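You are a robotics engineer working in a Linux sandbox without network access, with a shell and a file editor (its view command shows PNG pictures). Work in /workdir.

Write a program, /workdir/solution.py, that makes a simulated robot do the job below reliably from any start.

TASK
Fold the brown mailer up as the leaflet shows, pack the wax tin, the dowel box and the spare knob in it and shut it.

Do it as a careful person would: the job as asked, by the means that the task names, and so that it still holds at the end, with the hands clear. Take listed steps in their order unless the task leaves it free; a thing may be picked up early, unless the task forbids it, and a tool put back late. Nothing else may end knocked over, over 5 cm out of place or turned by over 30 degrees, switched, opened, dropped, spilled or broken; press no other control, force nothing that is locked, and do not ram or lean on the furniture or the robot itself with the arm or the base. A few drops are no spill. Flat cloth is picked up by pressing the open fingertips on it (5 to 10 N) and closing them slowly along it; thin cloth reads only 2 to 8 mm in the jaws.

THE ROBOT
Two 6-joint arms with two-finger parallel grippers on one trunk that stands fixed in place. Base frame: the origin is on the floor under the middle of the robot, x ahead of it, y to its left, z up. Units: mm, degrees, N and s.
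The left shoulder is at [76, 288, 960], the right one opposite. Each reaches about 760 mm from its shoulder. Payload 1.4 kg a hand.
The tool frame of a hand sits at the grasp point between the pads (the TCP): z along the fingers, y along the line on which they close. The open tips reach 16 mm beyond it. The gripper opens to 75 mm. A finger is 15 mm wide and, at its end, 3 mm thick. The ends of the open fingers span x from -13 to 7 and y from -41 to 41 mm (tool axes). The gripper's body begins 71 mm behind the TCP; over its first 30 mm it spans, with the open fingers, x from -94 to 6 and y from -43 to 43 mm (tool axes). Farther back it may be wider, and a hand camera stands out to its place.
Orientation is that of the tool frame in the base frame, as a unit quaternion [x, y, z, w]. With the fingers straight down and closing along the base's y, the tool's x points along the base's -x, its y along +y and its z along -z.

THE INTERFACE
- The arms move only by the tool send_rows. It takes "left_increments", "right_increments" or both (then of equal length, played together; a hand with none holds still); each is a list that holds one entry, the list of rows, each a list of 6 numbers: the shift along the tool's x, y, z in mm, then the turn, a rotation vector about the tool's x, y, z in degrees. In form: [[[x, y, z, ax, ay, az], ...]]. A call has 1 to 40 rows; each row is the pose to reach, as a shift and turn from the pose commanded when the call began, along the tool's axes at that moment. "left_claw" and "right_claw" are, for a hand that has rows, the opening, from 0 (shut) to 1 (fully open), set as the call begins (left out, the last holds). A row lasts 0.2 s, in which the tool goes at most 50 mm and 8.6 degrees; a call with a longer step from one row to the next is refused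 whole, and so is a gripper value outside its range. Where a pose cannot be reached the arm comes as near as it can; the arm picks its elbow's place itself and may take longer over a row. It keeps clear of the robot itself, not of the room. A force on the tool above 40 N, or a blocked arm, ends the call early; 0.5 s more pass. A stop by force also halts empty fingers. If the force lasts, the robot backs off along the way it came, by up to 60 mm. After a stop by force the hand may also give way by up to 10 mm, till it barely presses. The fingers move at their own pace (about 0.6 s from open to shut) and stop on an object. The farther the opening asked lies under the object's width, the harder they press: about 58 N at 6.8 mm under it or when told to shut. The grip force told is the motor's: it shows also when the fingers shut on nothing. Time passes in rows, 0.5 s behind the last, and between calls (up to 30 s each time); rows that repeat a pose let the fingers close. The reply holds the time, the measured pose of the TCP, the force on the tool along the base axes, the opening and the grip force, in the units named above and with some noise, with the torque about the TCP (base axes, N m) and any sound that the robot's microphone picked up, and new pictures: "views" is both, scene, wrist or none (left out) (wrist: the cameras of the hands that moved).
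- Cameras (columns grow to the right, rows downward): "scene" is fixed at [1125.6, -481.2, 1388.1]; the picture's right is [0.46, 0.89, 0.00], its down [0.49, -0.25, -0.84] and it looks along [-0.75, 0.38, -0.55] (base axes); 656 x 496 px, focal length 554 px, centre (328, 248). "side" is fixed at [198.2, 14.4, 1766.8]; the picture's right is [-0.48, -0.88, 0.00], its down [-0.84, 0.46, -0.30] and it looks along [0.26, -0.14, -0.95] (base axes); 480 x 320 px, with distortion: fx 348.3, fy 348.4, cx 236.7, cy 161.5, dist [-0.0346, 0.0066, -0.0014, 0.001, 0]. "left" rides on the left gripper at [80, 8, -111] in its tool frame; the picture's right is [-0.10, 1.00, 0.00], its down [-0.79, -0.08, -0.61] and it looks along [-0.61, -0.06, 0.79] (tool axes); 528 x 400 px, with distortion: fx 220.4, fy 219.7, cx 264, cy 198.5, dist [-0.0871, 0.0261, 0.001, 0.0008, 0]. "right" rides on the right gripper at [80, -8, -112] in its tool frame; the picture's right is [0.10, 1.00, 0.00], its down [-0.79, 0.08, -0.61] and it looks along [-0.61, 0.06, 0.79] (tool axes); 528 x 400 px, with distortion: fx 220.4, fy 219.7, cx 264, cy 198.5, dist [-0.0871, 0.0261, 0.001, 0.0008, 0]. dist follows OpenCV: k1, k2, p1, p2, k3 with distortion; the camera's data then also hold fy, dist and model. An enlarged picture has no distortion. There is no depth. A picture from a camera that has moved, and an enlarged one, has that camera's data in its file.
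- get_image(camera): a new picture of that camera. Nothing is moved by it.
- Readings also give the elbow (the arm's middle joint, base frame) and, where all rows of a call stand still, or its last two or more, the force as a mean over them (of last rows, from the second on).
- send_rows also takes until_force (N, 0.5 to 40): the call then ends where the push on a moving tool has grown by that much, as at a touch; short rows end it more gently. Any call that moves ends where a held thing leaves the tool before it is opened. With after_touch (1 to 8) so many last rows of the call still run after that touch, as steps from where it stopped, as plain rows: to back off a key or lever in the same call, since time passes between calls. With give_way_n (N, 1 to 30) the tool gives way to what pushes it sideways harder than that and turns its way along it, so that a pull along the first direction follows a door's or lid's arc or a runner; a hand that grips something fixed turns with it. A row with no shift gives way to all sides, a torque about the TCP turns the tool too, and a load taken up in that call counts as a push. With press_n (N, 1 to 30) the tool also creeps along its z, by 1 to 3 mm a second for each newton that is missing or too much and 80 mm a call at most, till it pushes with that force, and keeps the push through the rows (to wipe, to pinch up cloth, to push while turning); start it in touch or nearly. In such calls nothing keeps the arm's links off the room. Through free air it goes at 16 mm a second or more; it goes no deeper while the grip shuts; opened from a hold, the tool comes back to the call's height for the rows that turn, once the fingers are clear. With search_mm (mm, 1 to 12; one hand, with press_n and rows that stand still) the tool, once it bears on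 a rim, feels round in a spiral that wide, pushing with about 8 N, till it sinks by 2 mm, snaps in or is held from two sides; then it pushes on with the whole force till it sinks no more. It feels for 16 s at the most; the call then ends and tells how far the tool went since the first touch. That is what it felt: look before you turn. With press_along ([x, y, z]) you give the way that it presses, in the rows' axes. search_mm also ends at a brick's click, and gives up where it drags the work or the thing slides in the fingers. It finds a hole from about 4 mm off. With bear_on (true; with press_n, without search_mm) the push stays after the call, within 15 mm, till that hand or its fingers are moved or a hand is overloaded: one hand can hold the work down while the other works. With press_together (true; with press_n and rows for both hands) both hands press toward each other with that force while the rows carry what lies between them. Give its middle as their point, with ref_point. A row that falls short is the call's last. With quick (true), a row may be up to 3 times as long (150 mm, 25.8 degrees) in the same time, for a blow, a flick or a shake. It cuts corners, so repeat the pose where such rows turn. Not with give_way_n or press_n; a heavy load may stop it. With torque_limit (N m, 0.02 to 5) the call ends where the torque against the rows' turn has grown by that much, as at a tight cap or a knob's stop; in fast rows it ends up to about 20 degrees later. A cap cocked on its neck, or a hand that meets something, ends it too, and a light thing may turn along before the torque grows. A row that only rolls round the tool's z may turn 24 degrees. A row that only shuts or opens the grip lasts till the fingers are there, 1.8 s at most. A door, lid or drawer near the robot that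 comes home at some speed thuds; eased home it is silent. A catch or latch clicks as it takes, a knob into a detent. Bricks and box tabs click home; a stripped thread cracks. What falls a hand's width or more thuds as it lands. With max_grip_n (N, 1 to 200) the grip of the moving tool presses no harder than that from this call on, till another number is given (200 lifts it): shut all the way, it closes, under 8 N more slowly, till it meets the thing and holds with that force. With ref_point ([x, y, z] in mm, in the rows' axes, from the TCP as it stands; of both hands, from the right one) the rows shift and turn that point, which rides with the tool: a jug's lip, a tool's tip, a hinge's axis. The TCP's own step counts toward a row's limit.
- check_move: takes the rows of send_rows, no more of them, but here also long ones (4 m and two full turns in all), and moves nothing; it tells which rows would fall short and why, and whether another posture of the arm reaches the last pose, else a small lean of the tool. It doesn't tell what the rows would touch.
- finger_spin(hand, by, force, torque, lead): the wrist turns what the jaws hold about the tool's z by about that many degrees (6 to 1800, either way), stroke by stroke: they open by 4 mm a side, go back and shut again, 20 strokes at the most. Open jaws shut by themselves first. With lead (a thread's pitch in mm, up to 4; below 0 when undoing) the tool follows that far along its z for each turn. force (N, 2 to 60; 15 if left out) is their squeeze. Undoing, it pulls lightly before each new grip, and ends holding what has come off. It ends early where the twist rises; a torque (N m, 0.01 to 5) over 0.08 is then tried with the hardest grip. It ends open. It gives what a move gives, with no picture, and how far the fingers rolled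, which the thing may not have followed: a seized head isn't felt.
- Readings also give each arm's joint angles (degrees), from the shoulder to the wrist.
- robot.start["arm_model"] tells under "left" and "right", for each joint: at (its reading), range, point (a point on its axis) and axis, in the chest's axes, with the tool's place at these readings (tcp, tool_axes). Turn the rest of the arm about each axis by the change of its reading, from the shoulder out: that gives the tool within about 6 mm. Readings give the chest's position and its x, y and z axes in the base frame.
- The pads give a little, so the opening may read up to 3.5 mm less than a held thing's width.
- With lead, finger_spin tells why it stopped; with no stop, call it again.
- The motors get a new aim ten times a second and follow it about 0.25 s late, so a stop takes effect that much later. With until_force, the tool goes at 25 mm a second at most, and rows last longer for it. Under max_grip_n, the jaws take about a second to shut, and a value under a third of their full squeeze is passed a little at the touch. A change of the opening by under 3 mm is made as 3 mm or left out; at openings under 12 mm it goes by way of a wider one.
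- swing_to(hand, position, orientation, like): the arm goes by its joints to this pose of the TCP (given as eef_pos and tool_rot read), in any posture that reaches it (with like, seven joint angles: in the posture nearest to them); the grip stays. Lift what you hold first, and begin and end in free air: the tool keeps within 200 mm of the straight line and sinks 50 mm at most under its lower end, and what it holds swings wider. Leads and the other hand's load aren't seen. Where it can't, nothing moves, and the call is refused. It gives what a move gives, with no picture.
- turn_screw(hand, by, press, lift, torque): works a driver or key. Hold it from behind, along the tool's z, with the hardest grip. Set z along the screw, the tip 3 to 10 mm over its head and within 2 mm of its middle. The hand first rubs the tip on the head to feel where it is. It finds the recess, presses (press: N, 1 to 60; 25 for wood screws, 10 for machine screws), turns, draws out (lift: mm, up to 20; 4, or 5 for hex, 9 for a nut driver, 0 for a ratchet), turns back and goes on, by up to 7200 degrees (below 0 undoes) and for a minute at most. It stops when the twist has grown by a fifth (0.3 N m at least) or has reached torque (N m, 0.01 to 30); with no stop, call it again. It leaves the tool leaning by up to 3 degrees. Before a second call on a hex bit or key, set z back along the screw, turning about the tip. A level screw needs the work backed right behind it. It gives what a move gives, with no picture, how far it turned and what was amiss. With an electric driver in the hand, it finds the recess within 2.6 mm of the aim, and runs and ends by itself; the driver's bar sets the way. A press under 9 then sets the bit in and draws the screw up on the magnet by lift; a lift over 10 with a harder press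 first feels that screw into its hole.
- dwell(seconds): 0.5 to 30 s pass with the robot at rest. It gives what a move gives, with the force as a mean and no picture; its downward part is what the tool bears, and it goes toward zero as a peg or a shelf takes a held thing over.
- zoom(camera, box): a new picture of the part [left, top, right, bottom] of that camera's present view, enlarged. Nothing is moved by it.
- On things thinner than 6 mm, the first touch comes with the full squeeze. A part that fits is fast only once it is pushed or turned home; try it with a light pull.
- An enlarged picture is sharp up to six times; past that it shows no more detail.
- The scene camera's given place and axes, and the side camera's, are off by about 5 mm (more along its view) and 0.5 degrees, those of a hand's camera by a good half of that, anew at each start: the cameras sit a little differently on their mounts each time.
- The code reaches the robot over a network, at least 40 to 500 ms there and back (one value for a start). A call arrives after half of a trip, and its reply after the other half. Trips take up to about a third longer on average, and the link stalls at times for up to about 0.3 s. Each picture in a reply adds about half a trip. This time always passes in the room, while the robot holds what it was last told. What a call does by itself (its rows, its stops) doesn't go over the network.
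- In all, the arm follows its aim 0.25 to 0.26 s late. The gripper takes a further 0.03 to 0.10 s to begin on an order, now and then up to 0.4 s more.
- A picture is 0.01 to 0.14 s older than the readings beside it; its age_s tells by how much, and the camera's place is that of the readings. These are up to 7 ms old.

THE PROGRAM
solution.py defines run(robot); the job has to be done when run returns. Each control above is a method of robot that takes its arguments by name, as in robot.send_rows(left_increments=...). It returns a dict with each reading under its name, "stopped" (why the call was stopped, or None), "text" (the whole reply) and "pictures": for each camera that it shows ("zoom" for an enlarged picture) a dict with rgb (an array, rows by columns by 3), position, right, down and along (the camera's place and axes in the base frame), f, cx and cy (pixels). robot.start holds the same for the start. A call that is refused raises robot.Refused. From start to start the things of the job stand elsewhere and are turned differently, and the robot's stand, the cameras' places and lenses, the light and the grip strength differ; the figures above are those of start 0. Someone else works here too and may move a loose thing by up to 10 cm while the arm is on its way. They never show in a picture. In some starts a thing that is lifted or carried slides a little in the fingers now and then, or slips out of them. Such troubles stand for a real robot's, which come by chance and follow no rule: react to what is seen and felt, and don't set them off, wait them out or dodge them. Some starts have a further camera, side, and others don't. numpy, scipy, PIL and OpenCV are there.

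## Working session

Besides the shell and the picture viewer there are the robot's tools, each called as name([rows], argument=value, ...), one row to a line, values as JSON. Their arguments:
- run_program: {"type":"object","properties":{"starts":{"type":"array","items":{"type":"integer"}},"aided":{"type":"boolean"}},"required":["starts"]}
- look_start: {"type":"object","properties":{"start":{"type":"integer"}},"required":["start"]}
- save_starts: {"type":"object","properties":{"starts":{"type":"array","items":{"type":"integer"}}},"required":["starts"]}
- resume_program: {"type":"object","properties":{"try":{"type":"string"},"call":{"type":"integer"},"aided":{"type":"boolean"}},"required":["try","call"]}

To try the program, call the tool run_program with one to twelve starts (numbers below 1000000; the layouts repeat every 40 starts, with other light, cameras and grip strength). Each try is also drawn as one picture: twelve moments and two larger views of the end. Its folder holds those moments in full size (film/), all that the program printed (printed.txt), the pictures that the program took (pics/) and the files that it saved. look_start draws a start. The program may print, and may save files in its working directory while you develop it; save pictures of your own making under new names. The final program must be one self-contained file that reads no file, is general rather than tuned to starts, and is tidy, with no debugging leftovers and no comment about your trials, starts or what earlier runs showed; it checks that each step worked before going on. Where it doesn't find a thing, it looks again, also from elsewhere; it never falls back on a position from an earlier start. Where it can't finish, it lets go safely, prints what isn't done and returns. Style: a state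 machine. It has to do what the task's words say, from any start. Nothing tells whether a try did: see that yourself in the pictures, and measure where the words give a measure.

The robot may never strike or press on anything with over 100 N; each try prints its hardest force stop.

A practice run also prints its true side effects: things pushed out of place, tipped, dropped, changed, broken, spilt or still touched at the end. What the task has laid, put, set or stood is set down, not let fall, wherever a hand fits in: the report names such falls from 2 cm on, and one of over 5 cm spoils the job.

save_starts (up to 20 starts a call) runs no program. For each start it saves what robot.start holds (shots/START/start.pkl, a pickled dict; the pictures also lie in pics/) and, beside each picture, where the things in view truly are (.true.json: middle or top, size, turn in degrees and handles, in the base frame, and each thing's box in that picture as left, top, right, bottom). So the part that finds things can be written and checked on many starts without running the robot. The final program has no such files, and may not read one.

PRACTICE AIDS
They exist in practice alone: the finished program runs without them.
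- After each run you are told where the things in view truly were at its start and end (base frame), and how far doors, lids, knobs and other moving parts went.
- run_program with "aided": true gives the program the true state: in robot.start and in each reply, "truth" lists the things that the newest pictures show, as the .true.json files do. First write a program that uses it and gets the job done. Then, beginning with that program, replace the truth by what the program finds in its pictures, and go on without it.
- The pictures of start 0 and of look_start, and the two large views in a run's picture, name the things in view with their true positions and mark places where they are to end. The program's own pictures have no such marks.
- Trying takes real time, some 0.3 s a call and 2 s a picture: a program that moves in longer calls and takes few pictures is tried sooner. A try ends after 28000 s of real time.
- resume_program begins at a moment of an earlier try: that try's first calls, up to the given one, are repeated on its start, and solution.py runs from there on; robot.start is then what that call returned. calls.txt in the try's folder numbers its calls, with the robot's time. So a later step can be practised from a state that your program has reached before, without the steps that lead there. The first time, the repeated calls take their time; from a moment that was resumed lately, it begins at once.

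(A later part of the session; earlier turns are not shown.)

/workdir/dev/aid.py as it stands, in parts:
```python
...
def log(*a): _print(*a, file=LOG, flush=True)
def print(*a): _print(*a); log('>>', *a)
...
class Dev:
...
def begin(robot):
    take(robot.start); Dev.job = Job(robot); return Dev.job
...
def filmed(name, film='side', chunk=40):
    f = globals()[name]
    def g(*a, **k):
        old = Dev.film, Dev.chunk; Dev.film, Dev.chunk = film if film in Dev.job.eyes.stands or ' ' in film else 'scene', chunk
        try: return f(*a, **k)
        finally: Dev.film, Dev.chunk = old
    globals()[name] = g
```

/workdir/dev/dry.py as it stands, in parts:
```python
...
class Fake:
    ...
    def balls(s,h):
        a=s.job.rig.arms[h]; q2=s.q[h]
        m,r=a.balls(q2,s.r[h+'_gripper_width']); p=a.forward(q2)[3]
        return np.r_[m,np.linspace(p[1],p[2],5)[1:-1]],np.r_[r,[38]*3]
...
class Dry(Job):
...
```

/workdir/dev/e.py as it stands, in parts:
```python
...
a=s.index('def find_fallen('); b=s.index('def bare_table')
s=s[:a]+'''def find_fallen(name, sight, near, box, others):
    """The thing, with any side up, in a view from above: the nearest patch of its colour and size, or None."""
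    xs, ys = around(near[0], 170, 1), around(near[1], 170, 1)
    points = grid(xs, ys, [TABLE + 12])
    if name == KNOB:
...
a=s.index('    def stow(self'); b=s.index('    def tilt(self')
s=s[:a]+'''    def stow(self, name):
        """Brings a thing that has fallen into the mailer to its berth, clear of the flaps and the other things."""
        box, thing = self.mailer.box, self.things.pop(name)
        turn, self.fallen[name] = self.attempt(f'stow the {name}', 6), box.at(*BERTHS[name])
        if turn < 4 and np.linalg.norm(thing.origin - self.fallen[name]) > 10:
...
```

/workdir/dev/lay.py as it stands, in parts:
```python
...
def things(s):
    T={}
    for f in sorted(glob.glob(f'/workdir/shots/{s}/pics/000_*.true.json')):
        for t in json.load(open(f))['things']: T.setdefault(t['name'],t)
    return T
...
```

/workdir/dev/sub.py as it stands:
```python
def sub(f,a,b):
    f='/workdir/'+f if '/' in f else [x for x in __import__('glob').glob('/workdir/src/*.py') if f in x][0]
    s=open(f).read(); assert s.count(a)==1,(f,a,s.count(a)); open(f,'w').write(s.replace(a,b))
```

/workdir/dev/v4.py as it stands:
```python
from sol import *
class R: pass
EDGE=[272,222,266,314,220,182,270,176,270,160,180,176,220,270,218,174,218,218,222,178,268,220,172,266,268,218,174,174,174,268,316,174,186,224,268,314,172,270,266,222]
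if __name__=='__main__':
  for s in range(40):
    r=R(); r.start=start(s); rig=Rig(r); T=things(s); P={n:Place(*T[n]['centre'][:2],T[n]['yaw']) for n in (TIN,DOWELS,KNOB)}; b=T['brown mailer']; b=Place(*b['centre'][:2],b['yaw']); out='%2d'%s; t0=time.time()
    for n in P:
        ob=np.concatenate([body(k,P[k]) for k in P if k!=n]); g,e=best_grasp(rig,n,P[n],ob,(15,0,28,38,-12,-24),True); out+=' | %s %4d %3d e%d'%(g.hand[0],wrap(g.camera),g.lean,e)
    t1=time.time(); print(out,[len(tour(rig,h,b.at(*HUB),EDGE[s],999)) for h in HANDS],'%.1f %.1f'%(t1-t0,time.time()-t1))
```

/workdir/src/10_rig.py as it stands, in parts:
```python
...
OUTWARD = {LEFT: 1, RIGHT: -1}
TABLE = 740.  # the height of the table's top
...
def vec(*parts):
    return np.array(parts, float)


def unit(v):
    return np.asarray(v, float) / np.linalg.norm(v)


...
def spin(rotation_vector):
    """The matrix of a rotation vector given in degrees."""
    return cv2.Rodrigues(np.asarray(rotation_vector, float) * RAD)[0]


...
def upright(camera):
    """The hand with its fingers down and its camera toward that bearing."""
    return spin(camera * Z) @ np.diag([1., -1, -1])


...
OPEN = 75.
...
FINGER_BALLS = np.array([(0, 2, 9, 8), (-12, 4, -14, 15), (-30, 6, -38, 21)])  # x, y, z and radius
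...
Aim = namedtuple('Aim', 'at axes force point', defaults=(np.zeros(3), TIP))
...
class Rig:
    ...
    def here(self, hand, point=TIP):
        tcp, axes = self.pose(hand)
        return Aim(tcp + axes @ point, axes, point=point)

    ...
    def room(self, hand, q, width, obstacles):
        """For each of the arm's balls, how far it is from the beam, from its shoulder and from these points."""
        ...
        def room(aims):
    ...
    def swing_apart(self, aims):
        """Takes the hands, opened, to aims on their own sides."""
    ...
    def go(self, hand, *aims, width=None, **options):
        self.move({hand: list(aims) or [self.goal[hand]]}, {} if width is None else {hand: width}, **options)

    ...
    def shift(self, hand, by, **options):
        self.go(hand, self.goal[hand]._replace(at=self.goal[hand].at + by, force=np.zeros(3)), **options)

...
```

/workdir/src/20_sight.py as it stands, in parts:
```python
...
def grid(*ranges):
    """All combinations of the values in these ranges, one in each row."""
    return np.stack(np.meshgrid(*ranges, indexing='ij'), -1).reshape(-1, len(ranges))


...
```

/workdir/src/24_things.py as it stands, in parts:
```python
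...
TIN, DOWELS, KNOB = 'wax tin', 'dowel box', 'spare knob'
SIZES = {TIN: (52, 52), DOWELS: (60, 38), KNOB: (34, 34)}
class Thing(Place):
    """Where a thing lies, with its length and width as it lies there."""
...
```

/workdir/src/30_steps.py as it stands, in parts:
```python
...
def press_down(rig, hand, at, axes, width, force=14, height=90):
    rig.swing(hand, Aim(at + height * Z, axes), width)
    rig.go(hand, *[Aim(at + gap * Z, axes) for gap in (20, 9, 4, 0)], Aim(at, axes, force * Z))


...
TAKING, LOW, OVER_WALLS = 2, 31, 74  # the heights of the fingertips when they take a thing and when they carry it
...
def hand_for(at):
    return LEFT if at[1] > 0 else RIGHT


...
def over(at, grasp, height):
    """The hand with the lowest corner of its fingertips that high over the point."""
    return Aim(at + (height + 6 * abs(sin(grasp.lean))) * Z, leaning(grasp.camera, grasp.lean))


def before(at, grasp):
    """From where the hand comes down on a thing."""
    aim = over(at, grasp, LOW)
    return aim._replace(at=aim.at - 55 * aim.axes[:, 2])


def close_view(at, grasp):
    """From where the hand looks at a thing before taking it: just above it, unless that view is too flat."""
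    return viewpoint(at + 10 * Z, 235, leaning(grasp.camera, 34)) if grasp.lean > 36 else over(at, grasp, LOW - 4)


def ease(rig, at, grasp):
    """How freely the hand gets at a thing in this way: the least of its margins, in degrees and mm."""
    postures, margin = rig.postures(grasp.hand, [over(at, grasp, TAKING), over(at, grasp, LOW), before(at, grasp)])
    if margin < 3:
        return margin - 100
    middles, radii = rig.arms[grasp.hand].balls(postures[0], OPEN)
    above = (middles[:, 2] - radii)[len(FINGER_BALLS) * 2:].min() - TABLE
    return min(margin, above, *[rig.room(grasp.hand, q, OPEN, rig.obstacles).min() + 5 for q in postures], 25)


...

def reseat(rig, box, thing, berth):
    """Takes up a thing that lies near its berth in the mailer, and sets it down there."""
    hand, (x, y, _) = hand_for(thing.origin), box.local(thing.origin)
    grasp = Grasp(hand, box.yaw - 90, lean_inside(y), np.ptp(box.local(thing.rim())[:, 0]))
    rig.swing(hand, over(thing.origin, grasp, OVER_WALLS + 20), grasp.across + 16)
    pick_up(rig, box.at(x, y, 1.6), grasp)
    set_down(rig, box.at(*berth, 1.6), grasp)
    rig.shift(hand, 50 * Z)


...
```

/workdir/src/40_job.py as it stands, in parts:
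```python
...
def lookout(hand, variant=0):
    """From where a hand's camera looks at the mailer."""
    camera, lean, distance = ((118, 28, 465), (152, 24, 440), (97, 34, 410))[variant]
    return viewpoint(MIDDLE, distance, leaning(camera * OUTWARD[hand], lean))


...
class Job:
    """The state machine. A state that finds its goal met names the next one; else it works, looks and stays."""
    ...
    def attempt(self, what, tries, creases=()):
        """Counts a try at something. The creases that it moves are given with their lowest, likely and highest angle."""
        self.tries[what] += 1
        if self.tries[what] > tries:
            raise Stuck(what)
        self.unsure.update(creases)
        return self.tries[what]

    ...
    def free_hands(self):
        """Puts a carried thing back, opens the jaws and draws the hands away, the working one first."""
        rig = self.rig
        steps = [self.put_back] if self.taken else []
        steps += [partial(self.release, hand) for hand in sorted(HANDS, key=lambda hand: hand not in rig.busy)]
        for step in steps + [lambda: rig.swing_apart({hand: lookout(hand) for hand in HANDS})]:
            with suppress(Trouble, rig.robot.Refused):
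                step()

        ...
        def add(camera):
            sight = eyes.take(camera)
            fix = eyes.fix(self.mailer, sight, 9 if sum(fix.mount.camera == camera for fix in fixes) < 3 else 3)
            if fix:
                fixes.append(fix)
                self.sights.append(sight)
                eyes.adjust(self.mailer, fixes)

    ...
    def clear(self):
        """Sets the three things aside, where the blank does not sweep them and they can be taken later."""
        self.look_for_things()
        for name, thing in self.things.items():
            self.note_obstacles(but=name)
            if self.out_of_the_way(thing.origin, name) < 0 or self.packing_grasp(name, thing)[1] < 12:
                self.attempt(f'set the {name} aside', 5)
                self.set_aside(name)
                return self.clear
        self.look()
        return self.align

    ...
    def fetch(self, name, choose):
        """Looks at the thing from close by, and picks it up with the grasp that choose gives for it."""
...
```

```bash
cd /workdir/dev && cat sub.py && cat > e1.py <<'EOF'
from sub import sub
sub('30_','''def ease(rig, at, grasp):
    """How freely the hand gets at a thing in this way: the least of its margins, in degrees and mm."""
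    postures, margin = rig.postures(grasp.hand, [over(at, grasp, TAKING), over(at, grasp, LOW), before(at, grasp)])
    if margin < 3:
        return margin - 100
    middles, radii = rig.arms[grasp.hand].balls(postures[0], OPEN)
    above = (middles[:, 2] - radii)[len(FINGER_BALLS) * 2:].min() - TABLE
    return min(margin, above, *[rig.room(grasp.hand, q, OPEN, rig.obstacles).min() + 5 for q in postures], 25)
''','''def freedom(rig, hand, aims, width):
    """The least of the hand's margins at these aims, in degrees and mm. The first aim is the lowest."""
    postures, margin = rig.postures(hand, aims)
    if margin < 3:
        return margin - 100
    middles, radii = rig.arms[hand].balls(postures[0], width)
    above = (middles[:, 2] - radii)[len(FINGER_BALLS) * 2:].min() - TABLE
    return min(margin, above, *[rig.room(hand, q, width, rig.obstacles).min() + 5 for q in postures], 25)


def ease(rig, at, grasp):
    """How freely the hand gets at a thing in this way."""
    return freedom(rig, grasp.hand, [over(at, grasp, TAKING), before(at, grasp), close_view(at, grasp)], OPEN)
''')
sub('30_','''def reseat(rig, box, thing, berth):''','''def to_shoulder(rig, at):
    """The level way from the point to the shoulder on its side."""
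    return (rig.arms[hand_for(at)].pivots[0] - at) * vec(1, 1, 0)


def draw_nearer(rig, thing, press=7):
    """Draws a thing that is too far off for a grasp toward the robot, under a fingertip."""
    hand, way = hand_for(thing.origin), to_shoulder(rig, thing.origin)
    home, start = unit(way), thing.origin + 21 * Z
    end = start + home * max(50, np.linalg.norm(way) - 560)
    axes = max((spin(lean * np.cross(Z, home)) @ upright(camera * OUTWARD[hand])
                for lean in (42, 52, 62) for camera in range(60, 300, 20)),
               key=lambda axes: freedom(rig, hand, [Aim(start, axes), Aim(end, axes)], 0))
    press_down(rig, hand, start, axes, 0, press, 60)
    rig.go(hand, Aim(end, axes, press * (Z - .35 * home)), step=15, hold=2)
    rig.goal[hand] = rig.here(hand)
    rig.shift(hand, 60 * Z)


def reseat(rig, box, thing, berth):''')
sub('40_','''        rig = self.rig
        grasp, thing = self.fetch(name, partial(best_grasp, rig, leans=(22, 10, 0, 30, 38, 45, -12, -24), endwise=True))
        spot''','''        rig, thing = self.rig, self.things[name]
        choose = partial(best_grasp, rig, leans=(22, 10, 0, 30, 38, 45, -12, -24), endwise=True)
        if np.linalg.norm(to_shoulder(rig, thing.origin)) > 500 and choose(thing)[1] < 10:
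            rig.swing_apart({hand: lookout(hand) for hand in HANDS})
            return draw_nearer(rig, self.things.pop(name))
        grasp, thing = self.fetch(name, choose)
        spot''')
sub('40_',"self.attempt(f'set the {name} aside', 5)","self.attempt(f'set the {name} aside', 8)")
EOF
python e1.py && cd .. && sh dev/mk.sh && cat dev/mk.sh dev/exp.py dev/sol.py && cd dev && cat > t16.py <<'EOF'
from dry import *
rb=Fake(30,np.random.default_rng(0)); j=rb.job=Dry(rb); rig=j.rig
for x,y in ((700,-300),(740,-300),(770,-300),(790,-300),(810,-300),(760,-100),(700,-520),(760,125),(720,1)):
    th=Thing(x,y,0,SIZES[TIN]); hand, way = hand_for(th.origin), to_shoulder(rig, th.origin)
    home, start = unit(way), th.origin + 21 * Z
    end = start + home * max(50, np.linalg.norm(way) - 560)
    r=[(round(freedom(rig, hand, [Aim(start, ax), Aim(end, ax)], 0)),lean,camera) for lean in (42,52,62,70) for camera in range(60,300,20) for ax in [spin(lean * np.cross(Z, home)) @ upright(camera * OUTWARD[hand])]]
    print(x,y,round(np.linalg.norm(way)),sorted(r,key=lambda t:-t[0])[:5])
EOF
time timeout 500 python t16.py
```

```text
def sub(f,a,b):
    f='/workdir/'+f if '/' in f else [x for x in __import__('glob').glob('/workdir/src/*.py') if f in x][0]
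    s=open(f).read(); assert s.count(a)==1,(f,a,s.count(a)); open(f,'w').write(s.replace(a,b))
cd /workdir; (cat src/*.py dev/aid.py dev/exp.py; echo "run=guard(run)") > solution.py; mkdir -p dev/old; cp dev/exp.py dev/old/exp_$(ls -d runs/* | sort -V | tail -1 | cut -c6-8)_next.py
def run(robot):
    Dev.override = False
    begin(robot).run()
# loads src/*.py into this module, plus drawing helpers
import glob,sys,os,pickle,json,time
os.environ['OMP_NUM_THREADS']=os.environ['OPENBLAS_NUM_THREADS']='1'
sys.path.insert(0,'/workdir/dev')
for _f in sorted(glob.glob('/workdir/src/*.py')): exec(compile(open(_f).read(),_f,'exec'))
from mont import mont
from lay import things
np.set_printoptions(precision=1,suppress=True,linewidth=220)
def picture_of(s):
    l=s.light+4.5; r,y=s.red+.09,s.yellow+.2; g=l-(r-y)/3
    return np.clip(np.exp(np.dstack([g-y,g,g+r]))*1.3,0,255).astype(np.uint8)
def draw(m,s,crop=True,size=400,reach=2.5):
    im=picture_of(s); e=m.edges(s,m.frames()); P=s.project(m.points()); H,W=im.shape[:2]
    lo,hi=(np.clip(P.min(0)-15,0,(W-50,H-50)).astype(int),np.clip(P.max(0)+15,50,(W,H)).astype(int)) if crop else (np.zeros(2,int),np.array([W,H]))
    k=min(size/(hi[0]-lo[0]),size*.8/(hi[1]-lo[1])); im=cv2.resize(im[lo[1]:hi[1],lo[0]:hi[0]],None,fx=k,fy=k,interpolation=cv2.INTER_CUBIC)
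    if len(e.owners):
        o,c,h=trace(s,e,reach)
        for p,ci,hi_,b in zip((e.pixels+.5-lo)*k-.5,c,h,e.bare): cv2.circle(im,tuple((p*8).round().astype(int)),8,(255,80,0) if hi_ else ((0,255,0) if b else (255,255,0)) if ci>.4 else (0,0,255) if b else (255,0,255),-1,cv2.LINE_AA,3)
    return im
def start(s): return pickle.load(open(f'/workdir/shots/{s}/start.pkl','rb'))
NAMES={FRONT:'front wall',BACK:'back wall',LID:'lid',TUCK:'tuck flap'}
for _n,_s in (('right',1),('left',-1)):
    for _k,_v in ((FRONT_EAR,'front ear'),(BACK_EAR,'back ear'),(WING,'lid wing'),(OUTER,'outer wall'),(TOP,'wall top'),(INNER,'inner wall')): NAMES[_k,_s]=_n+' '+_v
SH={k:''.join(w[0] for w in v.split()) if ' ' in v else v for k,v in NAMES.items()}
def true_mailer(T):
    m=Mailer(); t=T['brown mailer']; m.box=Place(*t['centre'][:2],t['yaw'])
    for k,n in NAMES.items():
        if n in T: m[k]=T[n]['now']
    return m
def diff(m,t,tol=3):
    d=m.state[:3]-t.state[:3]; d[2]=wrap(d[2])
    return '%s '%d+' '.join('%s%.0f%+.0f'%(SH[k],t[k],m[k]-t[k]) for k in NAMES if abs(m[k]-t[k])>tol)
700 -300 640 [(25, 42, 100), (25, 42, 120), (25, 42, 140), (25, 42, 160), (25, 42, 180)]
740 -300 680 [(25, 52, 100), (25, 52, 120), (25, 52, 140), (25, 52, 220), (25, 52, 240)]
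770 -300 710 [(22, 62, 120), (22, 62, 240), (21, 52, 80), (21, 52, 280), (16, 52, 100)]
790 -300 730 [(14, 62, 120), (14, 62, 240), (10, 62, 100), (10, 62, 260), (5, 52, 80)]
810 -300 750 [(-4, 62, 80), (-4, 62, 280), (-4, 70, 120), (-4, 70, 240), (-17, 70, 100)]
760 -100 728 [(16, 62, 100), (15, 62, 220), (12, 62, 240), (9, 52, 60), (7, 62, 80)]
700 -520 677 [(25, 52, 120), (25, 52, 140), (25, 52, 160), (25, 52, 240), (25, 52, 260)]
760 125 722 [(21, 62, 100), (20, 62, 240), (16, 62, 80), (15, 52, 60), (15, 62, 220)]
720 1 725 [(19, 62, 80), (19, 62, 220), (17, 62, 100), (16, 62, 240), (13, 52, 260)]
real	0m3.893s
user	0m3.770s
sys	0m0.036s
```

```bash
cd /workdir && cat dev/aid.py dev/l.sh dev/r.sh
```

```text
# ================= dev overlay
import sys, pickle, os, time
np.set_printoptions(precision=1, suppress=True, linewidth=220)
LOG = open('log.txt', 'w')
_print = print
def log(*a): _print(*a, file=LOG, flush=True)
def print(*a): _print(*a); log('>>', *a)
NAMES={FRONT:'front wall',BACK:'back wall',LID:'lid',TUCK:'tuck flap'}
for _n,_s in (('right',1),('left',-1)):
    for _k,_v in ((FRONT_EAR,'front ear'),(BACK_EAR,'back ear'),(WING,'lid wing'),(OUTER,'outer wall'),(TOP,'wall top'),(INNER,'inner wall')): NAMES[_k,_s]=_n+' '+_v
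SH={k:''.join(w[0] for w in v.split()) if ' ' in v else v for k,v in NAMES.items()}
class Dev:
    fine = 1.5; chunk = 4; focus = lambda job: job.mailer.points(); n = 0; truth = {}; said = {}; film = ''; verbose = True; job = None; t0 = time.time(); looks = 0; pics = []; override = True; stop = None; offset = None; shown = {}
_call, _play = Rig.call, Rig.play
Rig.force = lambda s, hand: vec(*s.reading[hand + '_force'])
def take(r):
    for t in r.get('truth') or []: Dev.truth[t['name'].replace('brown mailer ', '')] = dict(t, n=Dev.n)
def call(s, control, **k):
    r = _call(s, control, **k); Dev.n += 1; take(r)
    if control == 'send_rows':
        x = [l[:110] for l in r['text'].split('\n') if l and not l.startswith(('left_', 'right_', 'chest', 'clock', 'left joints', 'right joints', 'stops so', 'stopped'))]
        if x or r['stopped']: log('   text', Dev.n, (r['stopped'] or '')[:150], *x)
    return r
def changes():
    m = Dev.truth.get('brown mailer'); out = '%d,%d,%d' % (*m['centre'][:2], m['yaw']) if m else ''
    for k, n in NAMES.items():
        t = Dev.truth.get(n)
        if t and abs(t['now']-Dev.said.get(n, 0)) > Dev.fine: out += ' %s=%.1f' % (SH[k], t['now']); Dev.said[n] = t['now']
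    return out
def shoot(s):
    for c in Dev.film.split():
        take = Dev.job.eyes.develop; Dev.job.eyes.develop = lambda c, p: cv2.imwrite('f%d_%s.jpg' % (Dev.n, c), p['rgb'][..., ::-1])
        try: Dev.job.eyes.take_close(c, Dev.focus(Dev.job))
        finally: del Dev.job.eyes.develop
def play(s, rows, o):
    f = sys._getframe(1); last = ''; all_rows = rows
    while f.f_code.co_name in ('move', 'go', 'grip', 'insist', 'shift', 'swing', 'swing_apart', 'park', 'press_down', 'lift_off', 'back_off', 'let_go', 'take_front'): last = f.f_code.co_name; f = f.f_back
    tag = '%s.%s' % (f.f_code.co_name[:10], last)
    if Dev.film and len(rows) > Dev.chunk and last not in ('swing', 'park', 'swing_apart') and o.get('max_grip_n') is None:
        for k in range(0, len(rows), Dev.chunk):
            _play(s, rows[k:k + Dev.chunk], o)
            if k + Dev.chunk < len(rows):
                shoot(s); log('  .', Dev.n, ' ', *['%s w%.0f %s F%s' % (h[0], s.width(h), Dev.job.mailer.box.local(s.here(h, s.goal[h].point).at).round().astype(int), s.force(h).round().astype(int)) for h in rows[0]], changes())
        rows = []; hands = [h for h in HANDS if h + '_increments' in o]
    else: hands = list(rows[0])
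    try: rows and _play(s, rows, o)
    finally:
        for h in hands: dump('moves', (Dev.n, tag, h, s.joints(h), s.read_pose(h), s.sent[h], s.goal[h].force, [r[h] for r in all_rows[-6:]], s.force(h), h in s.adrift))
        if last not in ('swing', 'park', 'swing_apart'):
            shoot(s)
            log('  .', Dev.n, tag, *['%s w%.0f e%s F%s' % (h[0], s.width(h), (s.here(h, s.goal[h].point).at-s.goal[h].at).round().astype(int), s.force(h).round().astype(int)) for h in hands], changes() if Dev.film else '')
Rig.call, Rig.play = call, play
def pack_sight(s):
    return dict(camera=s.camera, picture={k: (cv2.imencode('.png', v)[1] if k == 'rgb' else v) for k, v in s.picture.items()}, tint=s.table_tint, pose=s.first, mount=tuple(s.mount))
_develop = Eyes.develop
def develop(self, camera, picture):
    s = _develop(self, camera, picture); s.picture = picture; s.first = (s.position, s.axes); s.n = Dev.n
    if not Dev.job.edge: dump('cal', dict(sight=pack_sight(s), truth=Dev.truth))
    return s
Eyes.develop = develop
def dump(name, x):
    with open(name + '.pkl', 'ab') as f: pickle.dump(x, f)
_accept = Job.accept
def accept(job, mailer, reach):
    before, unsure, t0 = mailer.state.copy(), dict(job.unsure), time.time(); global track
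    _track = track; got = []
    def tr(*a): got.append(_track(*a)); return got[0]
    track = tr
    try: ok = _accept(job, mailer, reach)
    finally: track = _track
    first = min(s.n for s in job.sights); Dev.looks += 1
    fresh = {n: t for n, t in Dev.truth.items() if t['n'] >= first}
    dump('looks', dict(k=Dev.looks, n=Dev.n, before=before, unsure=unsure, reach=reach, after=mailer.state.copy(), truth=Dev.truth, fresh=list(fresh), sights=[pack_sight(s) for s in job.sights], offset=Dev.offset))
    out = 'LOOK %d n%d t%d q%.2f %.0f,%.0f,%.1f' % (Dev.looks, Dev.n, job.rig.reading['clock'], got[0], *mailer.state[:3])
    if 'brown mailer' in fresh:
        t = fresh['brown mailer']; true = vec(*t['centre'][:2], t['yaw']); d = mailer.state[:3] - true; d[2] = wrap(d[2])
        if Dev.offset is None and ok: Dev.offset = d.copy(); out += ' offset%s' % d
        d = d - (Dev.offset if Dev.offset is not None else 0); out += ' d%s' % d
        if Dev.override and (np.abs(d).max() > 7 or not ok) and not t.get('tilt'): mailer.state[:3] -= d; out += ' POSE!'
    for k, n in NAMES.items():
        if n in fresh:
            now = fresh[n]['now']; e = mailer[k] - now
            if abs(e) > 4 or abs(now - Dev.shown.get(k, 0)) > 3: out += ' %s=%.0f%+.0f' % (SH[k], now, e); Dev.shown[k] = now
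            if Dev.override and (abs(e) > 9 or not ok): mailer[k] = now; out += '!'
        elif k in unsure or abs(mailer[k] - Dev.shown.get(k, 0)) > 3: out += ' %s~%.0f' % (SH[k], mailer[k]); Dev.shown[k] = mailer[k]
    if Dev.override and 'brown mailer' in fresh and not fresh['brown mailer'].get('tilt'): job.mailer, job.unsure, ok = mailer, {}, True; job.note_obstacles()
    log(out, '(%.0fs)' % (time.time() - t0)); return ok
Job.accept = accept
_find_thing = find_thing
def find_thing(name, sights, *a):
    p = _find_thing(name, sights, *a); t = Dev.truth.get(name)
    dump('things', dict(name=name, args=a, truth=t, sights=[pack_sight(s) for s in sights]))
    log('  thing', name, len(sights), p and '%.0f,%.0f,%.0f' % (*p.origin[:2], p.yaw), *([p.origin[:2] - t['centre'][:2] - (Dev.offset[:2] if Dev.offset is not None else 0), 'yaw%.0f' % wrap(p.yaw - t['yaw']) if name == DOWELS else ''] if p and t else [t and t['centre']])); return p
find_thing.__name__ = 'find_thing'
_find_fallen = find_fallen
def find_fallen(name, sight, near, box, others):
    p = _find_fallen(name, sight, near, box, others); t = Dev.truth.get(name)
    dump('fallen', dict(name=name, near=near, box=(*box.origin[:2], box.yaw), others=[(*o.origin[:2], o.yaw, o.size) for o in others], truth=t, sight=pack_sight(sight)))
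    log('  fallen', name, Dev.n, near[:2], p and '%.0f,%.0f,%.0f %.0fx%.0f loc%s' % (*p.origin[:2], p.yaw, *p.size, Dev.job.mailer.box.local(p.origin)[:2]), *([p.origin[:2] - t['centre'][:2] - (Dev.offset[:2] if Dev.offset is not None else 0), 'z%.0f yaw%.0f tilt%s' % (t['centre'][2], t['yaw'], t.get('tilt'))] if p and t else [t and t['centre']])); return p
def inject(slips):
    """slips: name -> list of (x, dy, height) in the mailer's frame, x on the hand's side"""
    global set_down
    _set_down = set_down
    def g(rig, at, grasp, way=()):
        name = way and Dev.job.taken[0]
        if way and slips.get(name):
            x, dy, h = slips[name].pop(0); box = Dev.job.mailer.box; side = side_of(box, grasp.hand)
            rig.go(grasp.hand, *way, over(box.at(side * x, BERTHS[name][1] + dy), grasp, h), hold=1)
            log('INJECT', name, x); rig.loads.clear(); rig.grip(grasp.hand, 70); raise Trouble('injected slip')
        return _set_down(rig, at, grasp, way)
    set_down = g
STATES = 'survey calibrate clear align pry raise_front raise_back turn square_front ears sides pack wings tuck shut'.split()
def snapshot(job):
    r = job.rig
    return dict(sent=r.sent, goal={h: tuple(g) for h, g in r.goal.items()}, reading={k: v for k, v in r.reading.items() if k not in ('pictures', 'text', 'truth')}, errors=job.eyes.errors, tints=job.eyes.tints, state=job.mailer.state, edge=job.edge, leaflet=job.leaflet, things={n: (*p.origin[:2], p.yaw, p.size) for n, p in job.things.items()}, fallen=job.fallen, stands=job.eyes.stands, packed=job.packed, clicks=job.clicks, unsure=job.unsure, tries=job.tries, dev=(Dev.truth, Dev.offset, Dev.looks, Dev.shown))
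def wrap_state(name):
    f = getattr(Job, name)
    def g(job):
        if Dev.stop and name in Dev.stop.split(): dump('state', (Dev.n, name, snapshot(job))); raise Stuck('go on (dev stop at %s %d)' % (name, Dev.n))
        if getattr(Dev, 'last', None) != Dev.n: dump('state', (Dev.n, name, snapshot(job))); Dev.last = Dev.n
        n = Dev.n
        try: return f(job)
        finally:
            if Dev.n > n: log('STATE %s %d..%d t%d real%d' % (name, n, Dev.n, job.rig.reading['clock'], time.time() - Dev.t0))
            if name == 'calibrate' and job.edge:
                m = job.eyes.adjust(job.mailer, job.fixes); log('cal edge', job.edge, Counter(f.mount.camera for f in job.fixes), 'miss', np.percentile(m, (50, 90, 100)))
    g.__name__ = name; setattr(Job, name, g)
for _n in STATES:
    if hasattr(Job, _n): wrap_state(_n)
def begin(robot):
    take(robot.start); Dev.job = Job(robot); return Dev.job
def resume(robot, run, n):
    with open(f'/workdir/runs/{run}/state.pkl', 'rb') as f:
        while True:
            k, name, x = pickle.load(f)
            if k == n: break
    first = pickle.load(open(f'/workdir/runs/{run}/start.pkl', 'rb')); now = dict(robot.start); robot.start.update(first); Dev.n = n
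    pickle.dump(first, open('start.pkl', 'wb'))
    job = Dev.job = Job(robot); r = job.rig; r.reading = x['reading']; r.sent, r.goal = x['sent'], {h: Aim(*g) for h, g in x['goal'].items()}
    for c, e in x['errors'].items(): job.eyes.errors[c][:] = e
    job.eyes.tints, job.mailer.state, job.edge, job.packed, job.unsure, job.tries = x['tints'], x['state'], x['edge'], x['packed'], x['unsure'], x['tries']
    job.clicks = x.get('clicks', Counter(x.get('clicked', ()))); r.adrift = set(); job.leaflet = x['leaflet']; job.things = {k: Thing(*(*p, SIZES[k])[:4]) for k, p in x['things'].items()}; job.fallen = x.get('fallen', {}); job.eyes.stands = x.get('stands', job.eyes.stands); Dev.truth, Dev.offset, Dev.looks, Dev.shown = x['dev']; job.note_obstacles()
    job.survey = getattr(job, name); return job
def guard(f):
    def g(robot):
        if robot.start.get('clock', 1) == 0: pickle.dump(dict(robot.start), open('start.pkl', 'wb'))
        try: f(robot)
        except Exception as e:
            import traceback; log(''.join('%s:%d ' % (t.name, t.lineno) for t in traceback.extract_tb(e.__traceback__)), repr(e))
        log('END n%d t%d real%d' % (Dev.n, Dev.job.rig.reading['clock'], time.time() - Dev.t0))
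    return g
def filmed(name, film='side', chunk=40):
    f = globals()[name]
    def g(*a, **k):
        old = Dev.film, Dev.chunk; Dev.film, Dev.chunk = film if film in Dev.job.eyes.stands or ' ' in film else 'scene', chunk
        try: return f(*a, **k)
        finally: Dev.film, Dev.chunk = old
    globals()[name] = g
# usage: l.sh N [all]  - the log of the N newest runs
for d in $(ls -d /workdir/runs/* | sort -V | tail -${1:-1}); do echo "## $(basename $d)"; if [ -z "$2" ]; then grep -v '^  \.' $d/log.txt; else cat $d/log.txt; fi | cut -c1-210; done
# usage: r.sh RUN from to - the move lines of a run between two calls
awk -v a=$2 -v b=$3 '$1=="." && $2>=a && $2<=b {$1="";print} $1=="text" && $2>=a && $2<=b' /workdir/runs/$1/log.txt | cut -c1-190
```

```bash
cd /workdir && cat > dev/exp.py <<'EOF'
def run(robot):
    Dev.override = False; Dev.stop = 'align'
    _aside = Job.set_aside; done = set()
    filmed('draw_nearer', 'scene', 40)
    def aside(job, name):
        t = job.things[name]
        if np.linalg.norm(to_shoulder(job.rig, t.origin)) > 590 and name not in done:
            done.add(name); log('FORCED', name, t.origin); Dev.focus = lambda job: t.origin + grid((-100, 40), (-70, 70), (0, 80))
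            job.rig.swing_apart({hand: lookout(hand) for hand in HANDS})
            return draw_nearer(job.rig, job.things.pop(name))
        return _aside(job, name)
    Job.set_aside = aside
    begin(robot).run()
EOF
sh dev/mk.sh
```

```text
(no output)
```

run_program(starts=[70,57,6], aided=true)

```text
start 70: the program ran to its end; ended at 246 s after 145 calls; force stops 0; side effects: none; picture: runs/090_start70/film.png
truly, at the start (base frame, mm): brown mailer middle [456.0, 119.0, 741.0], turned -145.0 degrees; wax tin middle [549.0, 402.0, 750.0], turned -121.0 degrees; brown mailer inside top [459.0, 116.0, 742.0], turned -145.0 degrees; dowel box middle [673.0, -289.0, 750.0], turned 166.0 degrees; spare knob middle [479.0, -194.0, 751.0], turned -40.0 degrees; brown mailer front wall middle [408.0, 187.0, 741.0], turned to 0.0 degrees (shut 90.0, open 0.0); brown mailer right front ear middle [313.0, 117.0, 741.0], turned to -0.0 degrees (shut 90.0, open 0.0); brown mailer right outer wall middle [356.0, 48.0, 741.0], turned to -0.0 degrees (shut 90.0, open 0.0); brown mailer right wall top middle [332.0, 31.0, 741.0], turned to -0.0 degrees (shut 90.0, open 0.0); brown mailer left front ear middle [505.0, 254.0, 741.0], turned to -0.0 degrees (shut 90.0, open 0.0); brown mailer right inner wall middle [309.0, 14.0, 741.0], turned to -0.0 degrees (shut 90.0, open 0.0); brown mailer back wall middle [505.0, 51.0, 741.0], turned to -0.0 degrees (shut 90.0, open 0.0); brown mailer left outer wall middle [557.0, 190.0, 741.0], turned to -0.0 degrees (shut 90.0, open 0.0); brown mailer right back ear middle [407.0, -16.0, 741.0], turned to 0.0 degrees (shut 90.0, open 0.0); brown mailer left wall top middle [580.0, 207.0, 741.0],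 turned to 0.0 degrees (shut 90.0, open 0.0); brown mailer left inner wall middle [604.0, 224.0, 741.0], turned to 0.0 degrees (shut 90.0, open 0.0)
truly, at the end (base frame, mm): brown mailer middle [456.0, 119.0, 741.0], turned -145.0 degrees; wax tin middle [409.0, 447.0, 750.0], turned -121.0 degrees; brown mailer inside top [459.0, 116.0, 742.0], turned -145.0 degrees; dowel box middle [505.0, -491.0, 750.0], turned 167.0 degrees; spare knob middle [405.0, -431.0, 751.0], turned -40.0 degrees; brown mailer right front ear middle [313.0, 117.0, 741.0], turned to -0.0 degrees (shut 90.0, open 0.0); brown mailer front wall middle [408.0, 187.0, 741.0], turned to 0.0 degrees (shut 90.0, open 0.0); brown mailer right outer wall middle [356.0, 48.0, 741.0], turned to -0.0 degrees (shut 90.0, open 0.0); brown mailer right inner wall middle [309.0, 14.0, 741.0], turned to -0.0 degrees (shut 90.0, open 0.0); brown mailer right back ear middle [407.0, -16.0, 741.0], turned to 0.0 degrees (shut 90.0, open 0.0); brown mailer right wall top middle [332.0, 31.0, 741.0], turned to -0.0 degrees (shut 90.0, open 0.0); brown mailer right lid wing middle [465.0, -79.0, 741.0], turned to 0.0 degrees (shut 90.0, open 0.0); brown mailer left front ear middle [505.0, 254.0, 741.0], turned to -0.0 degrees (shut 90.0, open 0.0); brown mailer back wall middle [505.0, 51.0, 741.0], turned to -0.0 degrees (shut 90.0, open 0.0); brown mailer left outer wall middle [557.0, 190.0, 741.0], turned to -0.0 degrees (shut 90.0, open 0.0); brown mailer left wall top middle [580.0, 207.0, 741.0], turned to 0.0 degrees (shut 90.0, open 0.0)
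truly, parts that move: brown mailer front wall turns from 90 (shut) to 0 (open) degrees: 0 at the start, 0 to 0 on the way, 0 at the end; brown mailer right front ear turns from 90 (shut) to 0 (open) degrees: -0 at the start, -0 to -0 on the way, -0 at the end; brown mailer right outer wall turns from 90 (shut) to 0 (open) degrees: -0 at the start, -0 to -0 on the way, -0 at the end; brown mailer right wall top turns from 90 (shut) to 0 (open) degrees: -0 at the start, -0 to -0 on the way, -0 at the end; brown mailer left front ear turns from 90 (shut) to 0 (open) degrees: -0 at the start, -0 to -0 on the way, -0 at the end; brown mailer right inner wall turns from 90 (shut) to 0 (open) degrees: -0 at the start, -0 to -0 on the way, -0 at the end; brown mailer back wall turns from 90 (shut) to 0 (open) degrees: -0 at the start, -0 to -0 on the way, -0 at the end; brown mailer left outer wall turns from 90 (shut) to 0 (open) degrees: -0 at the start, -0 to -0 on the way, -0 at the end
Could not go on (dev stop at align 143). Not done: folding the mailer, packing the spare knob, packing the wax tin, packing the dowel box, shutting the lid.

start 57: the program ran to its end; ended at 367 s after 240 calls; force stops 0; side effects: none; picture: runs/090_start57/film.png
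truly, at the start (base frame, mm): brown mailer middle [332.0, -41.0, 741.0], turned -94.0 degrees; wax tin middle [504.0, 306.0, 750.0], turned -3.0 degrees; brown mailer inside top [336.0, -41.0, 742.0], turned -94.0 degrees; dowel box middle [365.0, -312.0, 750.0], turned -3.0 degrees; spare knob middle [690.0, -139.0, 751.0], turned -43.0 degrees; brown mailer right wall top middle [322.0, -193.0, 741.0], turned to 0.0 degrees (shut 90.0, open 0.0); brown mailer right inner wall middle [320.0, -222.0, 741.0], turned to 0.0 degrees (shut 90.0, open 0.0); brown mailer right outer wall middle [324.0, -163.0, 741.0], turned to 0.0 degrees (shut 90.0, open 0.0); brown mailer right back ear middle [406.0, -164.0, 741.0], turned to 0.0 degrees (shut 90.0, open 0.0); brown mailer right front ear middle [243.0, -153.0, 741.0], turned to -0.0 degrees (shut 90.0, open 0.0); brown mailer left inner wall middle [344.0, 140.0, 741.0], turned to 0.0 degrees (shut 90.0, open 0.0); brown mailer left wall top middle [342.0, 111.0, 741.0], turned to 0.0 degrees (shut 90.0, open 0.0); brown mailer left outer wall middle [340.0, 82.0, 741.0], turned to 0.0 degrees (shut 90.0, open 0.0); brown mailer right lid wing middle [492.0, -159.0, 741.0], turned to 0.0 degrees (shut 90.0, open 0.0); brown mailer left front ear middle [259.0, 82.0, 741.0], turned to -0.0 degrees (shut 90.0, open 0.0); brown mailer back wall middle [415.0, -46.0, 741.0], turned to -0.0 degrees (shut 90.0, open 0.0)
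truly, at the end (base frame, mm): brown mailer middle [332.0, -41.0, 741.0], turned -94.0 degrees; wax tin middle [396.0, 446.0, 750.0], turned -3.0 degrees; brown mailer inside top [336.0, -41.0, 742.0], turned -94.0 degrees; dowel box middle [398.0, -429.0, 750.0], turned -31.0 degrees; spare knob middle [728.0, -152.0, 751.0], turned -129.0 degrees; brown mailer right outer wall middle [324.0, -163.0, 741.0], turned to 0.0 degrees (shut 90.0, open 0.0); brown mailer right wall top middle [322.0, -193.0, 741.0], turned to 0.0 degrees (shut 90.0, open 0.0); brown mailer right front ear middle [243.0, -153.0, 741.0], turned to -0.0 degrees (shut 90.0, open 0.0); brown mailer left inner wall middle [344.0, 140.0, 741.0], turned to 0.0 degrees (shut 90.0, open 0.0); brown mailer right inner wall middle [320.0, -222.0, 741.0], turned to 0.0 degrees (shut 90.0, open 0.0); brown mailer left wall top middle [342.0, 111.0, 741.0], turned to 0.0 degrees (shut 90.0, open 0.0); brown mailer right back ear middle [406.0, -164.0, 741.0], turned to 0.0 degrees (shut 90.0, open 0.0); brown mailer left outer wall middle [340.0, 82.0, 741.0], turned to 0.0 degrees (shut 90.0, open 0.0); brown mailer left front ear middle [259.0, 82.0, 741.0], turned to -0.0 degrees (shut 90.0, open 0.0); brown mailer front wall middle [250.0, -35.0, 741.0], turned to 0.0 degrees (shut 90.0, open 0.0); brown mailer back wall middle [415.0, -46.0, 741.0], turned to -0.0 degrees (shut 90.0, open 0.0)
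truly, parts that move: brown mailer right wall top turns from 90 (shut) to 0 (open) degrees: 0 at the start, 0 to 0 on the way, 0 at the end; brown mailer right inner wall turns from 90 (shut) to 0 (open) degrees: 0 at the start, 0 to 0 on the way, 0 at the end; brown mailer right outer wall turns from 90 (shut) to 0 (open) degrees: 0 at the start, 0 to 0 on the way, 0 at the end; brown mailer right back ear turns from 90 (shut) to 0 (open) degrees: 0 at the start, 0 to 0 on the way, 0 at the end; brown mailer right front ear turns from 90 (shut) to 0 (open) degrees: -0 at the start, -0 to -0 on the way, -0 at the end; brown mailer left inner wall turns from 90 (shut) to 0 (open) degrees: 0 at the start, 0 to 0 on the way, 0 at the end; brown mailer left wall top turns from 90 (shut) to 0 (open) degrees: 0 at the start, 0 to 0 on the way, 0 at the end; brown mailer left outer wall turns from 90 (shut) to 0 (open) degrees: 0 at the start, 0 to 0 on the way, 0 at the end
Could not set the spare knob aside. Not done: folding the mailer, packing the spare knob, packing the wax tin, packing the dowel box, shutting the lid.

start 6: the program ran to its end; ended at 262 s after 183 calls; force stops 0; side effects: none; picture: runs/090_start6/film.png
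truly, at the start (base frame, mm): brown mailer middle [416.0, -89.0, 741.0], turned -109.0 degrees; wax tin middle [675.0, 125.0, 750.0], turned 85.0 degrees; brown mailer inside top [420.0, -90.0, 742.0], turned -109.0 degrees; dowel box middle [615.0, -239.0, 752.0], turned -83.0 degrees; spare knob middle [455.0, -347.0, 751.0], turned -62.0 degrees; brown mailer left front ear middle [376.0, 49.0, 741.0], turned to -0.0 degrees (shut 90.0, open 0.0); brown mailer front wall middle [337.0, -63.0, 741.0], turned to 0.0 degrees (shut 90.0, open 0.0); brown mailer right inner wall middle [358.0, -261.0, 741.0], turned to 0.0 degrees (shut 90.0, open 0.0); brown mailer right wall top middle [367.0, -233.0, 741.0], turned to 0.0 degrees (shut 90.0, open 0.0); brown mailer left outer wall middle [455.0, 28.0, 741.0], turned to -0.0 degrees (shut 90.0, open 0.0); brown mailer right front ear middle [301.0, -175.0, 741.0], turned to -0.0 degrees (shut 90.0, open 0.0); brown mailer right outer wall middle [377.0, -206.0, 741.0], turned to 0.0 degrees (shut 90.0, open 0.0); brown mailer left wall top middle [464.0, 55.0, 741.0], turned to -0.0 degrees (shut 90.0, open 0.0); brown mailer left inner wall middle [474.0, 83.0, 741.0], turned to -0.0 degrees (shut 90.0, open 0.0); brown mailer right back ear middle [455.0, -227.0, 741.0], turned to 0.0 degrees (shut 90.0, open 0.0); brown mailer left back ear middle [531.0, -3.0, 741.0], turned to 0.0 degrees (shut 90.0, open 0.0)
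truly, at the end (base frame, mm): brown mailer middle [318.0, -91.0, 741.0], turned -112.0 degrees; wax tin middle [401.0, 446.0, 750.0], turned 87.0 degrees; brown mailer inside top [322.0, -92.0, 742.0], turned -112.0 degrees; dowel box middle [507.0, -487.0, 750.0], turned -90.0 degrees; spare knob middle [407.0, -425.0, 751.0], turned -63.0 degrees; brown mailer right outer wall middle [271.0, -204.0, 741.0], turned to 0.0 degrees (shut 90.0, open 0.0); brown mailer right wall top middle [260.0, -232.0, 741.0], turned to -0.0 degrees (shut 90.0, open 0.0); brown mailer right back ear middle [349.0, -231.0, 741.0], turned to 0.0 degrees (shut 90.0, open 0.0); brown mailer right front ear middle [198.0, -169.0, 741.0], turned to 0.0 degrees (shut 90.0, open 0.0); brown mailer back wall middle [395.0, -122.0, 741.0], turned to -0.0 degrees (shut 90.0, open 0.0); brown mailer front wall middle [242.0, -59.0, 741.0], turned to -0.0 degrees (shut 90.0, open 0.0); brown mailer right inner wall middle [249.0, -258.0, 741.0], turned to -0.0 degrees (shut 90.0, open 0.0); brown mailer left front ear middle [288.0, 49.0, 741.0], turned to 0.0 degrees (shut 90.0, open 0.0); brown mailer left inner wall middle [387.0, 77.0, 741.0], turned to -0.0 degrees (shut 90.0, open 0.0); brown mailer right lid wing middle [432.0, -254.0, 741.0], turned to 0.5 degrees (shut 90.0, open 0.0); brown mailer left wall top middle [376.0, 50.0, 741.0], turned to -0.0 degrees (shut 90.0, open 0.0)
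truly, parts that move: brown mailer left front ear turns from 90 (shut) to 0 (open) degrees: -0 at the start, -0 to -0 on the way, 0 at the end; brown mailer front wall turns from 90 (shut) to 0 (open) degrees: 0 at the start, 0 to 0 on the way, -0 at the end; brown mailer right inner wall turns from 90 (shut) to 0 (open) degrees: 0 at the start, 0 to 0 on the way, -0 at the end; brown mailer right wall top turns from 90 (shut) to 0 (open) degrees: 0 at the start, 0 to 0 on the way, -0 at the end; brown mailer left outer wall turns from 90 (shut) to 0 (open) degrees: -0 at the start, -0 to -0 on the way, -0 at the end; brown mailer right front ear turns from 90 (shut) to 0 (open) degrees: -0 at the start, -0 to -0 on the way, 0 at the end; brown mailer right outer wall turns from 90 (shut) to 0 (open) degrees: 0 at the start, 0 to 0 on the way, 0 at the end; brown mailer left wall top turns from 90 (shut) to 0 (open) degrees: -0 at the start, -0 to -0 on the way, -0 at the end
Could not go on (dev stop at align 181). Not done: folding the mailer, packing the spare knob, packing the wax tin, packing the dowel box, shutting the lid.
```

```bash
cd /workdir && for s in 70 57 6; do echo "## $s"; grep -A3 -E 'FORCED|draw_near|>>' runs/090_start$s/log.txt | cut -c1-150 | head -48; ls runs/090_start$s/*.jpg | head -20 | xargs -n1 basename | tr '\n' ' '; done
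```

```text
## 70
FORCED dowel box [ 672.8 -288.   740. ]
  . 114 draw_neare.press_down r w0 e[-2 -1  1] F[-2  0  1] 456,119,-145
  . 116 draw_neare.press_down r w0 e[-3  2 -2] F[1 0 7] 456,119,-145
  . 118 draw_neare.go r w0 e[-3 -1 -3] F[3 0 8] 456,119,-145
  . 120 draw_neare.shift r w0 e[ 0 -1 -1] F[3 1 0] 456,119,-145
STATE clear 110..120 t203 real165
  thing dowel box 4 621,-293,165 [ 1.2 -0.8] yaw1
  . 129 fetch.go r w75 e[-3  0  1] F[-1  1  0] 
--
>> Could not go on (dev stop at align 143). Not done: folding the mailer, packing the spare knob, packing the wax tin, packing the dowel box, shutting
END n145 t246 real203
f114_scene.jpg f116_scene.jpg f118_scene.jpg f120_scene.jpg ## 57
FORCED spare knob [ 683.5 -139.8  740. ]
  . 92 draw_neare.press_down r w0 e[-1  0 -1] F[-3 -2  0] 332,-41,-94
  . 94 draw_neare.press_down r w0 e[-23  -4 -22] F[-1  0  1] 332,-41,-94
  . 96 draw_neare.go r w0 e[-21  -4 -22] F[2 0 2] 332,-41,-94
  . 98 draw_neare.shift r w0 e[ 0  0 -2] F[ 1  0 -1] 332,-41,-94
STATE clear 82..98 t136 real116
  thing spare knob 4 765,-150,0 [-5.  -0.2] 
  . 107 fetch.go l w75 e[ 0  0 -1] F[-1  0  1] 
--
  . 130 draw_neare.press_down r w0 e[-1  1  0] F[-4 -1  1] 332,-41,-94
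  . 132 draw_neare.press_down r w0 e[-2 -1 -3] F[-3  0  7] 332,-41,-94
  . 134 draw_neare.go r w0 e[-10  -4 -20] F[4 0 4] 332,-41,-94
  . 136 draw_neare.shift r w0 e[ 1 -1 -1] F[ 0  0 -1] 332,-41,-94
STATE clear 126..136 t199 real167
  thing spare knob 4 746,-154,0 [-7.5 -2.5] 
  . 146 draw_neare.press_down r w0 e[1 1 2] F[-5  0  0] 332,-41,-94
  . 148 draw_neare.press_down r w0 e[1 0 4] F[-3 -1 10] 332,-41,-94
  . 150 draw_neare.go r w0 e[-16  -4 -22] F[2 0 2] 332,-41,-94
  . 152 draw_neare.shift r w0 e[ 1  0 -1] F[ 2  0 -1] 332,-41,-94
STATE clear 136..152 t227 real193
  thing spare knob 4 721,-150,0 [-7.8  0.8] 
  . 162 draw_neare.press_down r w0 e[-1  1  1] F[0 1 0] 332,-41,-94
  . 164 draw_neare.press_down r w0 e[-3  1 -4] F[0 0 6] 332,-41,-94
  . 166 draw_neare.go r w0 e[-17  -3 -22] F[1 0 3] 332,-41,-94
  . 168 draw_neare.shift r w0 e[-1  0 -1] F[0 0 0] 332,-41,-94
STATE clear 152..168 t252 real215
  thing spare knob 4 719,-151,0 [-8.8 -0.2] 
  . 178 draw_neare.press_down r w0 e[0 1 0] F[0 0 1] 332,-41,-94
  . 180 draw_neare.press_down r w0 e[-3  1 -4] F[0 0 8] 332,-41,-94
  . 182 draw_neare.go r w0 e[-17  -4 -22] F[4 1 3] 332,-41,-94
  . 184 draw_neare.shift r w0 e[ 0 -1 -2] F[ 1  1 -1] 332,-41,-94
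STATE clear 168..184 t277 real238
  thing spare knob 4 720,-150,0 [-7.5  1.5] 
  . 194 draw_neare.press_down r w0 e[-2  1  0] F[-3 -1  1] 332,-41,-94
  . 196 draw_neare.press_down r w0 e[-3  1 -4] F[-2  1  8] 332,-41,-94
  . 198 draw_neare.go r w0 e[-16  -4 -22] F[3 0 2] 332,-41,-94
  . 200 draw_neare.shift r w0 e[ 0 -1 -2] F[ 2  1 -1] 332,-41,-94
STATE clear 184..200 t303 real263
  thing spare knob 4 719,-151,0 [-9.   0.8] 
  . 210 draw_neare.press_down r w0 e[-1  1 -1] F[-3 -1  1] 332,-41,-94
  . 212 draw_neare.press_down r w0 e[-3  1 -4] F[1 0 7] 332,-41,-94
  . 214 draw_neare.go r w0 e[-16  -3 -22] F[ 3 -1  3] 332,-41,-94
  . 216 draw_neare.shift r w0 e[ 0 -1 -3] F[ 1  0 -1] 332,-41,-94
STATE clear 200..216 t330 real289
  thing spare knob 4 720,-152,0 [-8.2  0. ] 
  . 226 draw_neare.press_down r w0 e[1 1 1] F[-3 -1  1] 332,-41,-94
  . 228 draw_neare.press_down r w0 e[-3  1 -4] F[0 1 7] 332,-41,-94
  . 230 draw_neare.go r w0 e[-17  -3 -22] F[2 0 2] 332,-41,-94
f130_scene.jpg f132_scene.jpg f134_scene.jpg f136_scene.jpg f146_scene.jpg f148_scene.jpg f150_scene.jpg f152_scene.jpg f162_scene.jpg f164_scene.jpg f166_scene.jpg f168_scene.jpg f178_scene.jpg f180_scene.jpg f182_scene.jpg f184_scene.jpg f194_scene.jpg f196_scene.jpg f198_scene.jpg f200_scene.jpg ## 6
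FORCED wax tin [675.5 122.5 740. ]
  . 103 draw_neare.press_down l w0 e[-2 -1 -2] F[-4  1  1] 416,-89,-109
  . 105 draw_neare.press_down l w0 e[-5  0 -4] F[3 0 5] 416,-89,-109
  . 107 draw_neare.go l w0 e[-5  1 -5] F[3 0 7] 416,-89,-109
  . 109 draw_neare.shift l w0 e[ 0  3 -1] F[ 0 -1 -1] 416,-89,-109
STATE clear 99..109 t157 real133
  thing wax tin 4 593,149,0 [ 0.2 -3. ] 
  . 119 draw_neare.press_down r w0 e[0 0 1] F[-2  0 -1] 416,-89,-109
  . 121 draw_neare.press_down r w0 e[-1  0  0] F[-1  0  9] 416,-89,-109
  . 123 draw_neare.go r w0 e[1 1 0] F[4 0 8] 372,-91,-109
  . 125 draw_neare.shift r w0 e[-1 -1 -2] F[ 0  0 -1] 366,-89,-111
STATE clear 109..125 t176 real153
  thing dowel box 4 558,-249,275 [-1.8 -4.2] yaw0
  . 134 fetch.go l w75 e[-2  0 -1] F[-2  0  0] 
--
  . 146 draw_neare.press_down r w0 e[ 0  0 -1] F[-3  0  0] 366,-89,-111
  . 148 draw_neare.press_down r w0 e[1 0 2] F[1 0 8] 367,-89,-110
  . 150 draw_neare.go r w0 e[3 0 1] F[2 0 8] 323,-91,-111
  . 152 draw_neare.shift r w0 e[ 0  0 -2] F[1 0 0] 318,-90,-112
STATE clear 142..152 t220 real198
  thing dowel box 4 505,-256,272 [-1.8 -3.5] yaw-1
  . 161 fetch.go r w75 e[ 0  0 -1] F[0 0 1] 
--
>> Could not go on (dev stop at align 181). Not done: folding the mailer, packing the spare knob, packing the wax tin, packing the dowel box, shutting
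END n183 t262 real241
f103_scene.jpg f105_scene.jpg f107_scene.jpg f109_scene.jpg f119_scene.jpg f121_scene.jpg f123_scene.jpg f125_scene.jpg f146_scene.jpg f148_scene.jpg f150_scene.jpg f152_scene.jpg 
```

```bash
cd /workdir/runs/090_start57 && python -c "
import cv2,numpy as np
ims=[cv2.resize(cv2.imread(f'f{n}_scene.jpg'),(400,330)) for n in (92,94,96,162,164,166)]
cv2.imwrite('/tmp/a.png',np.clip(np.vstack([np.hstack(ims[:3]),np.hstack(ims[3:])])*1.5,0,255).astype('uint8'))"
```

```text
(no output)
```

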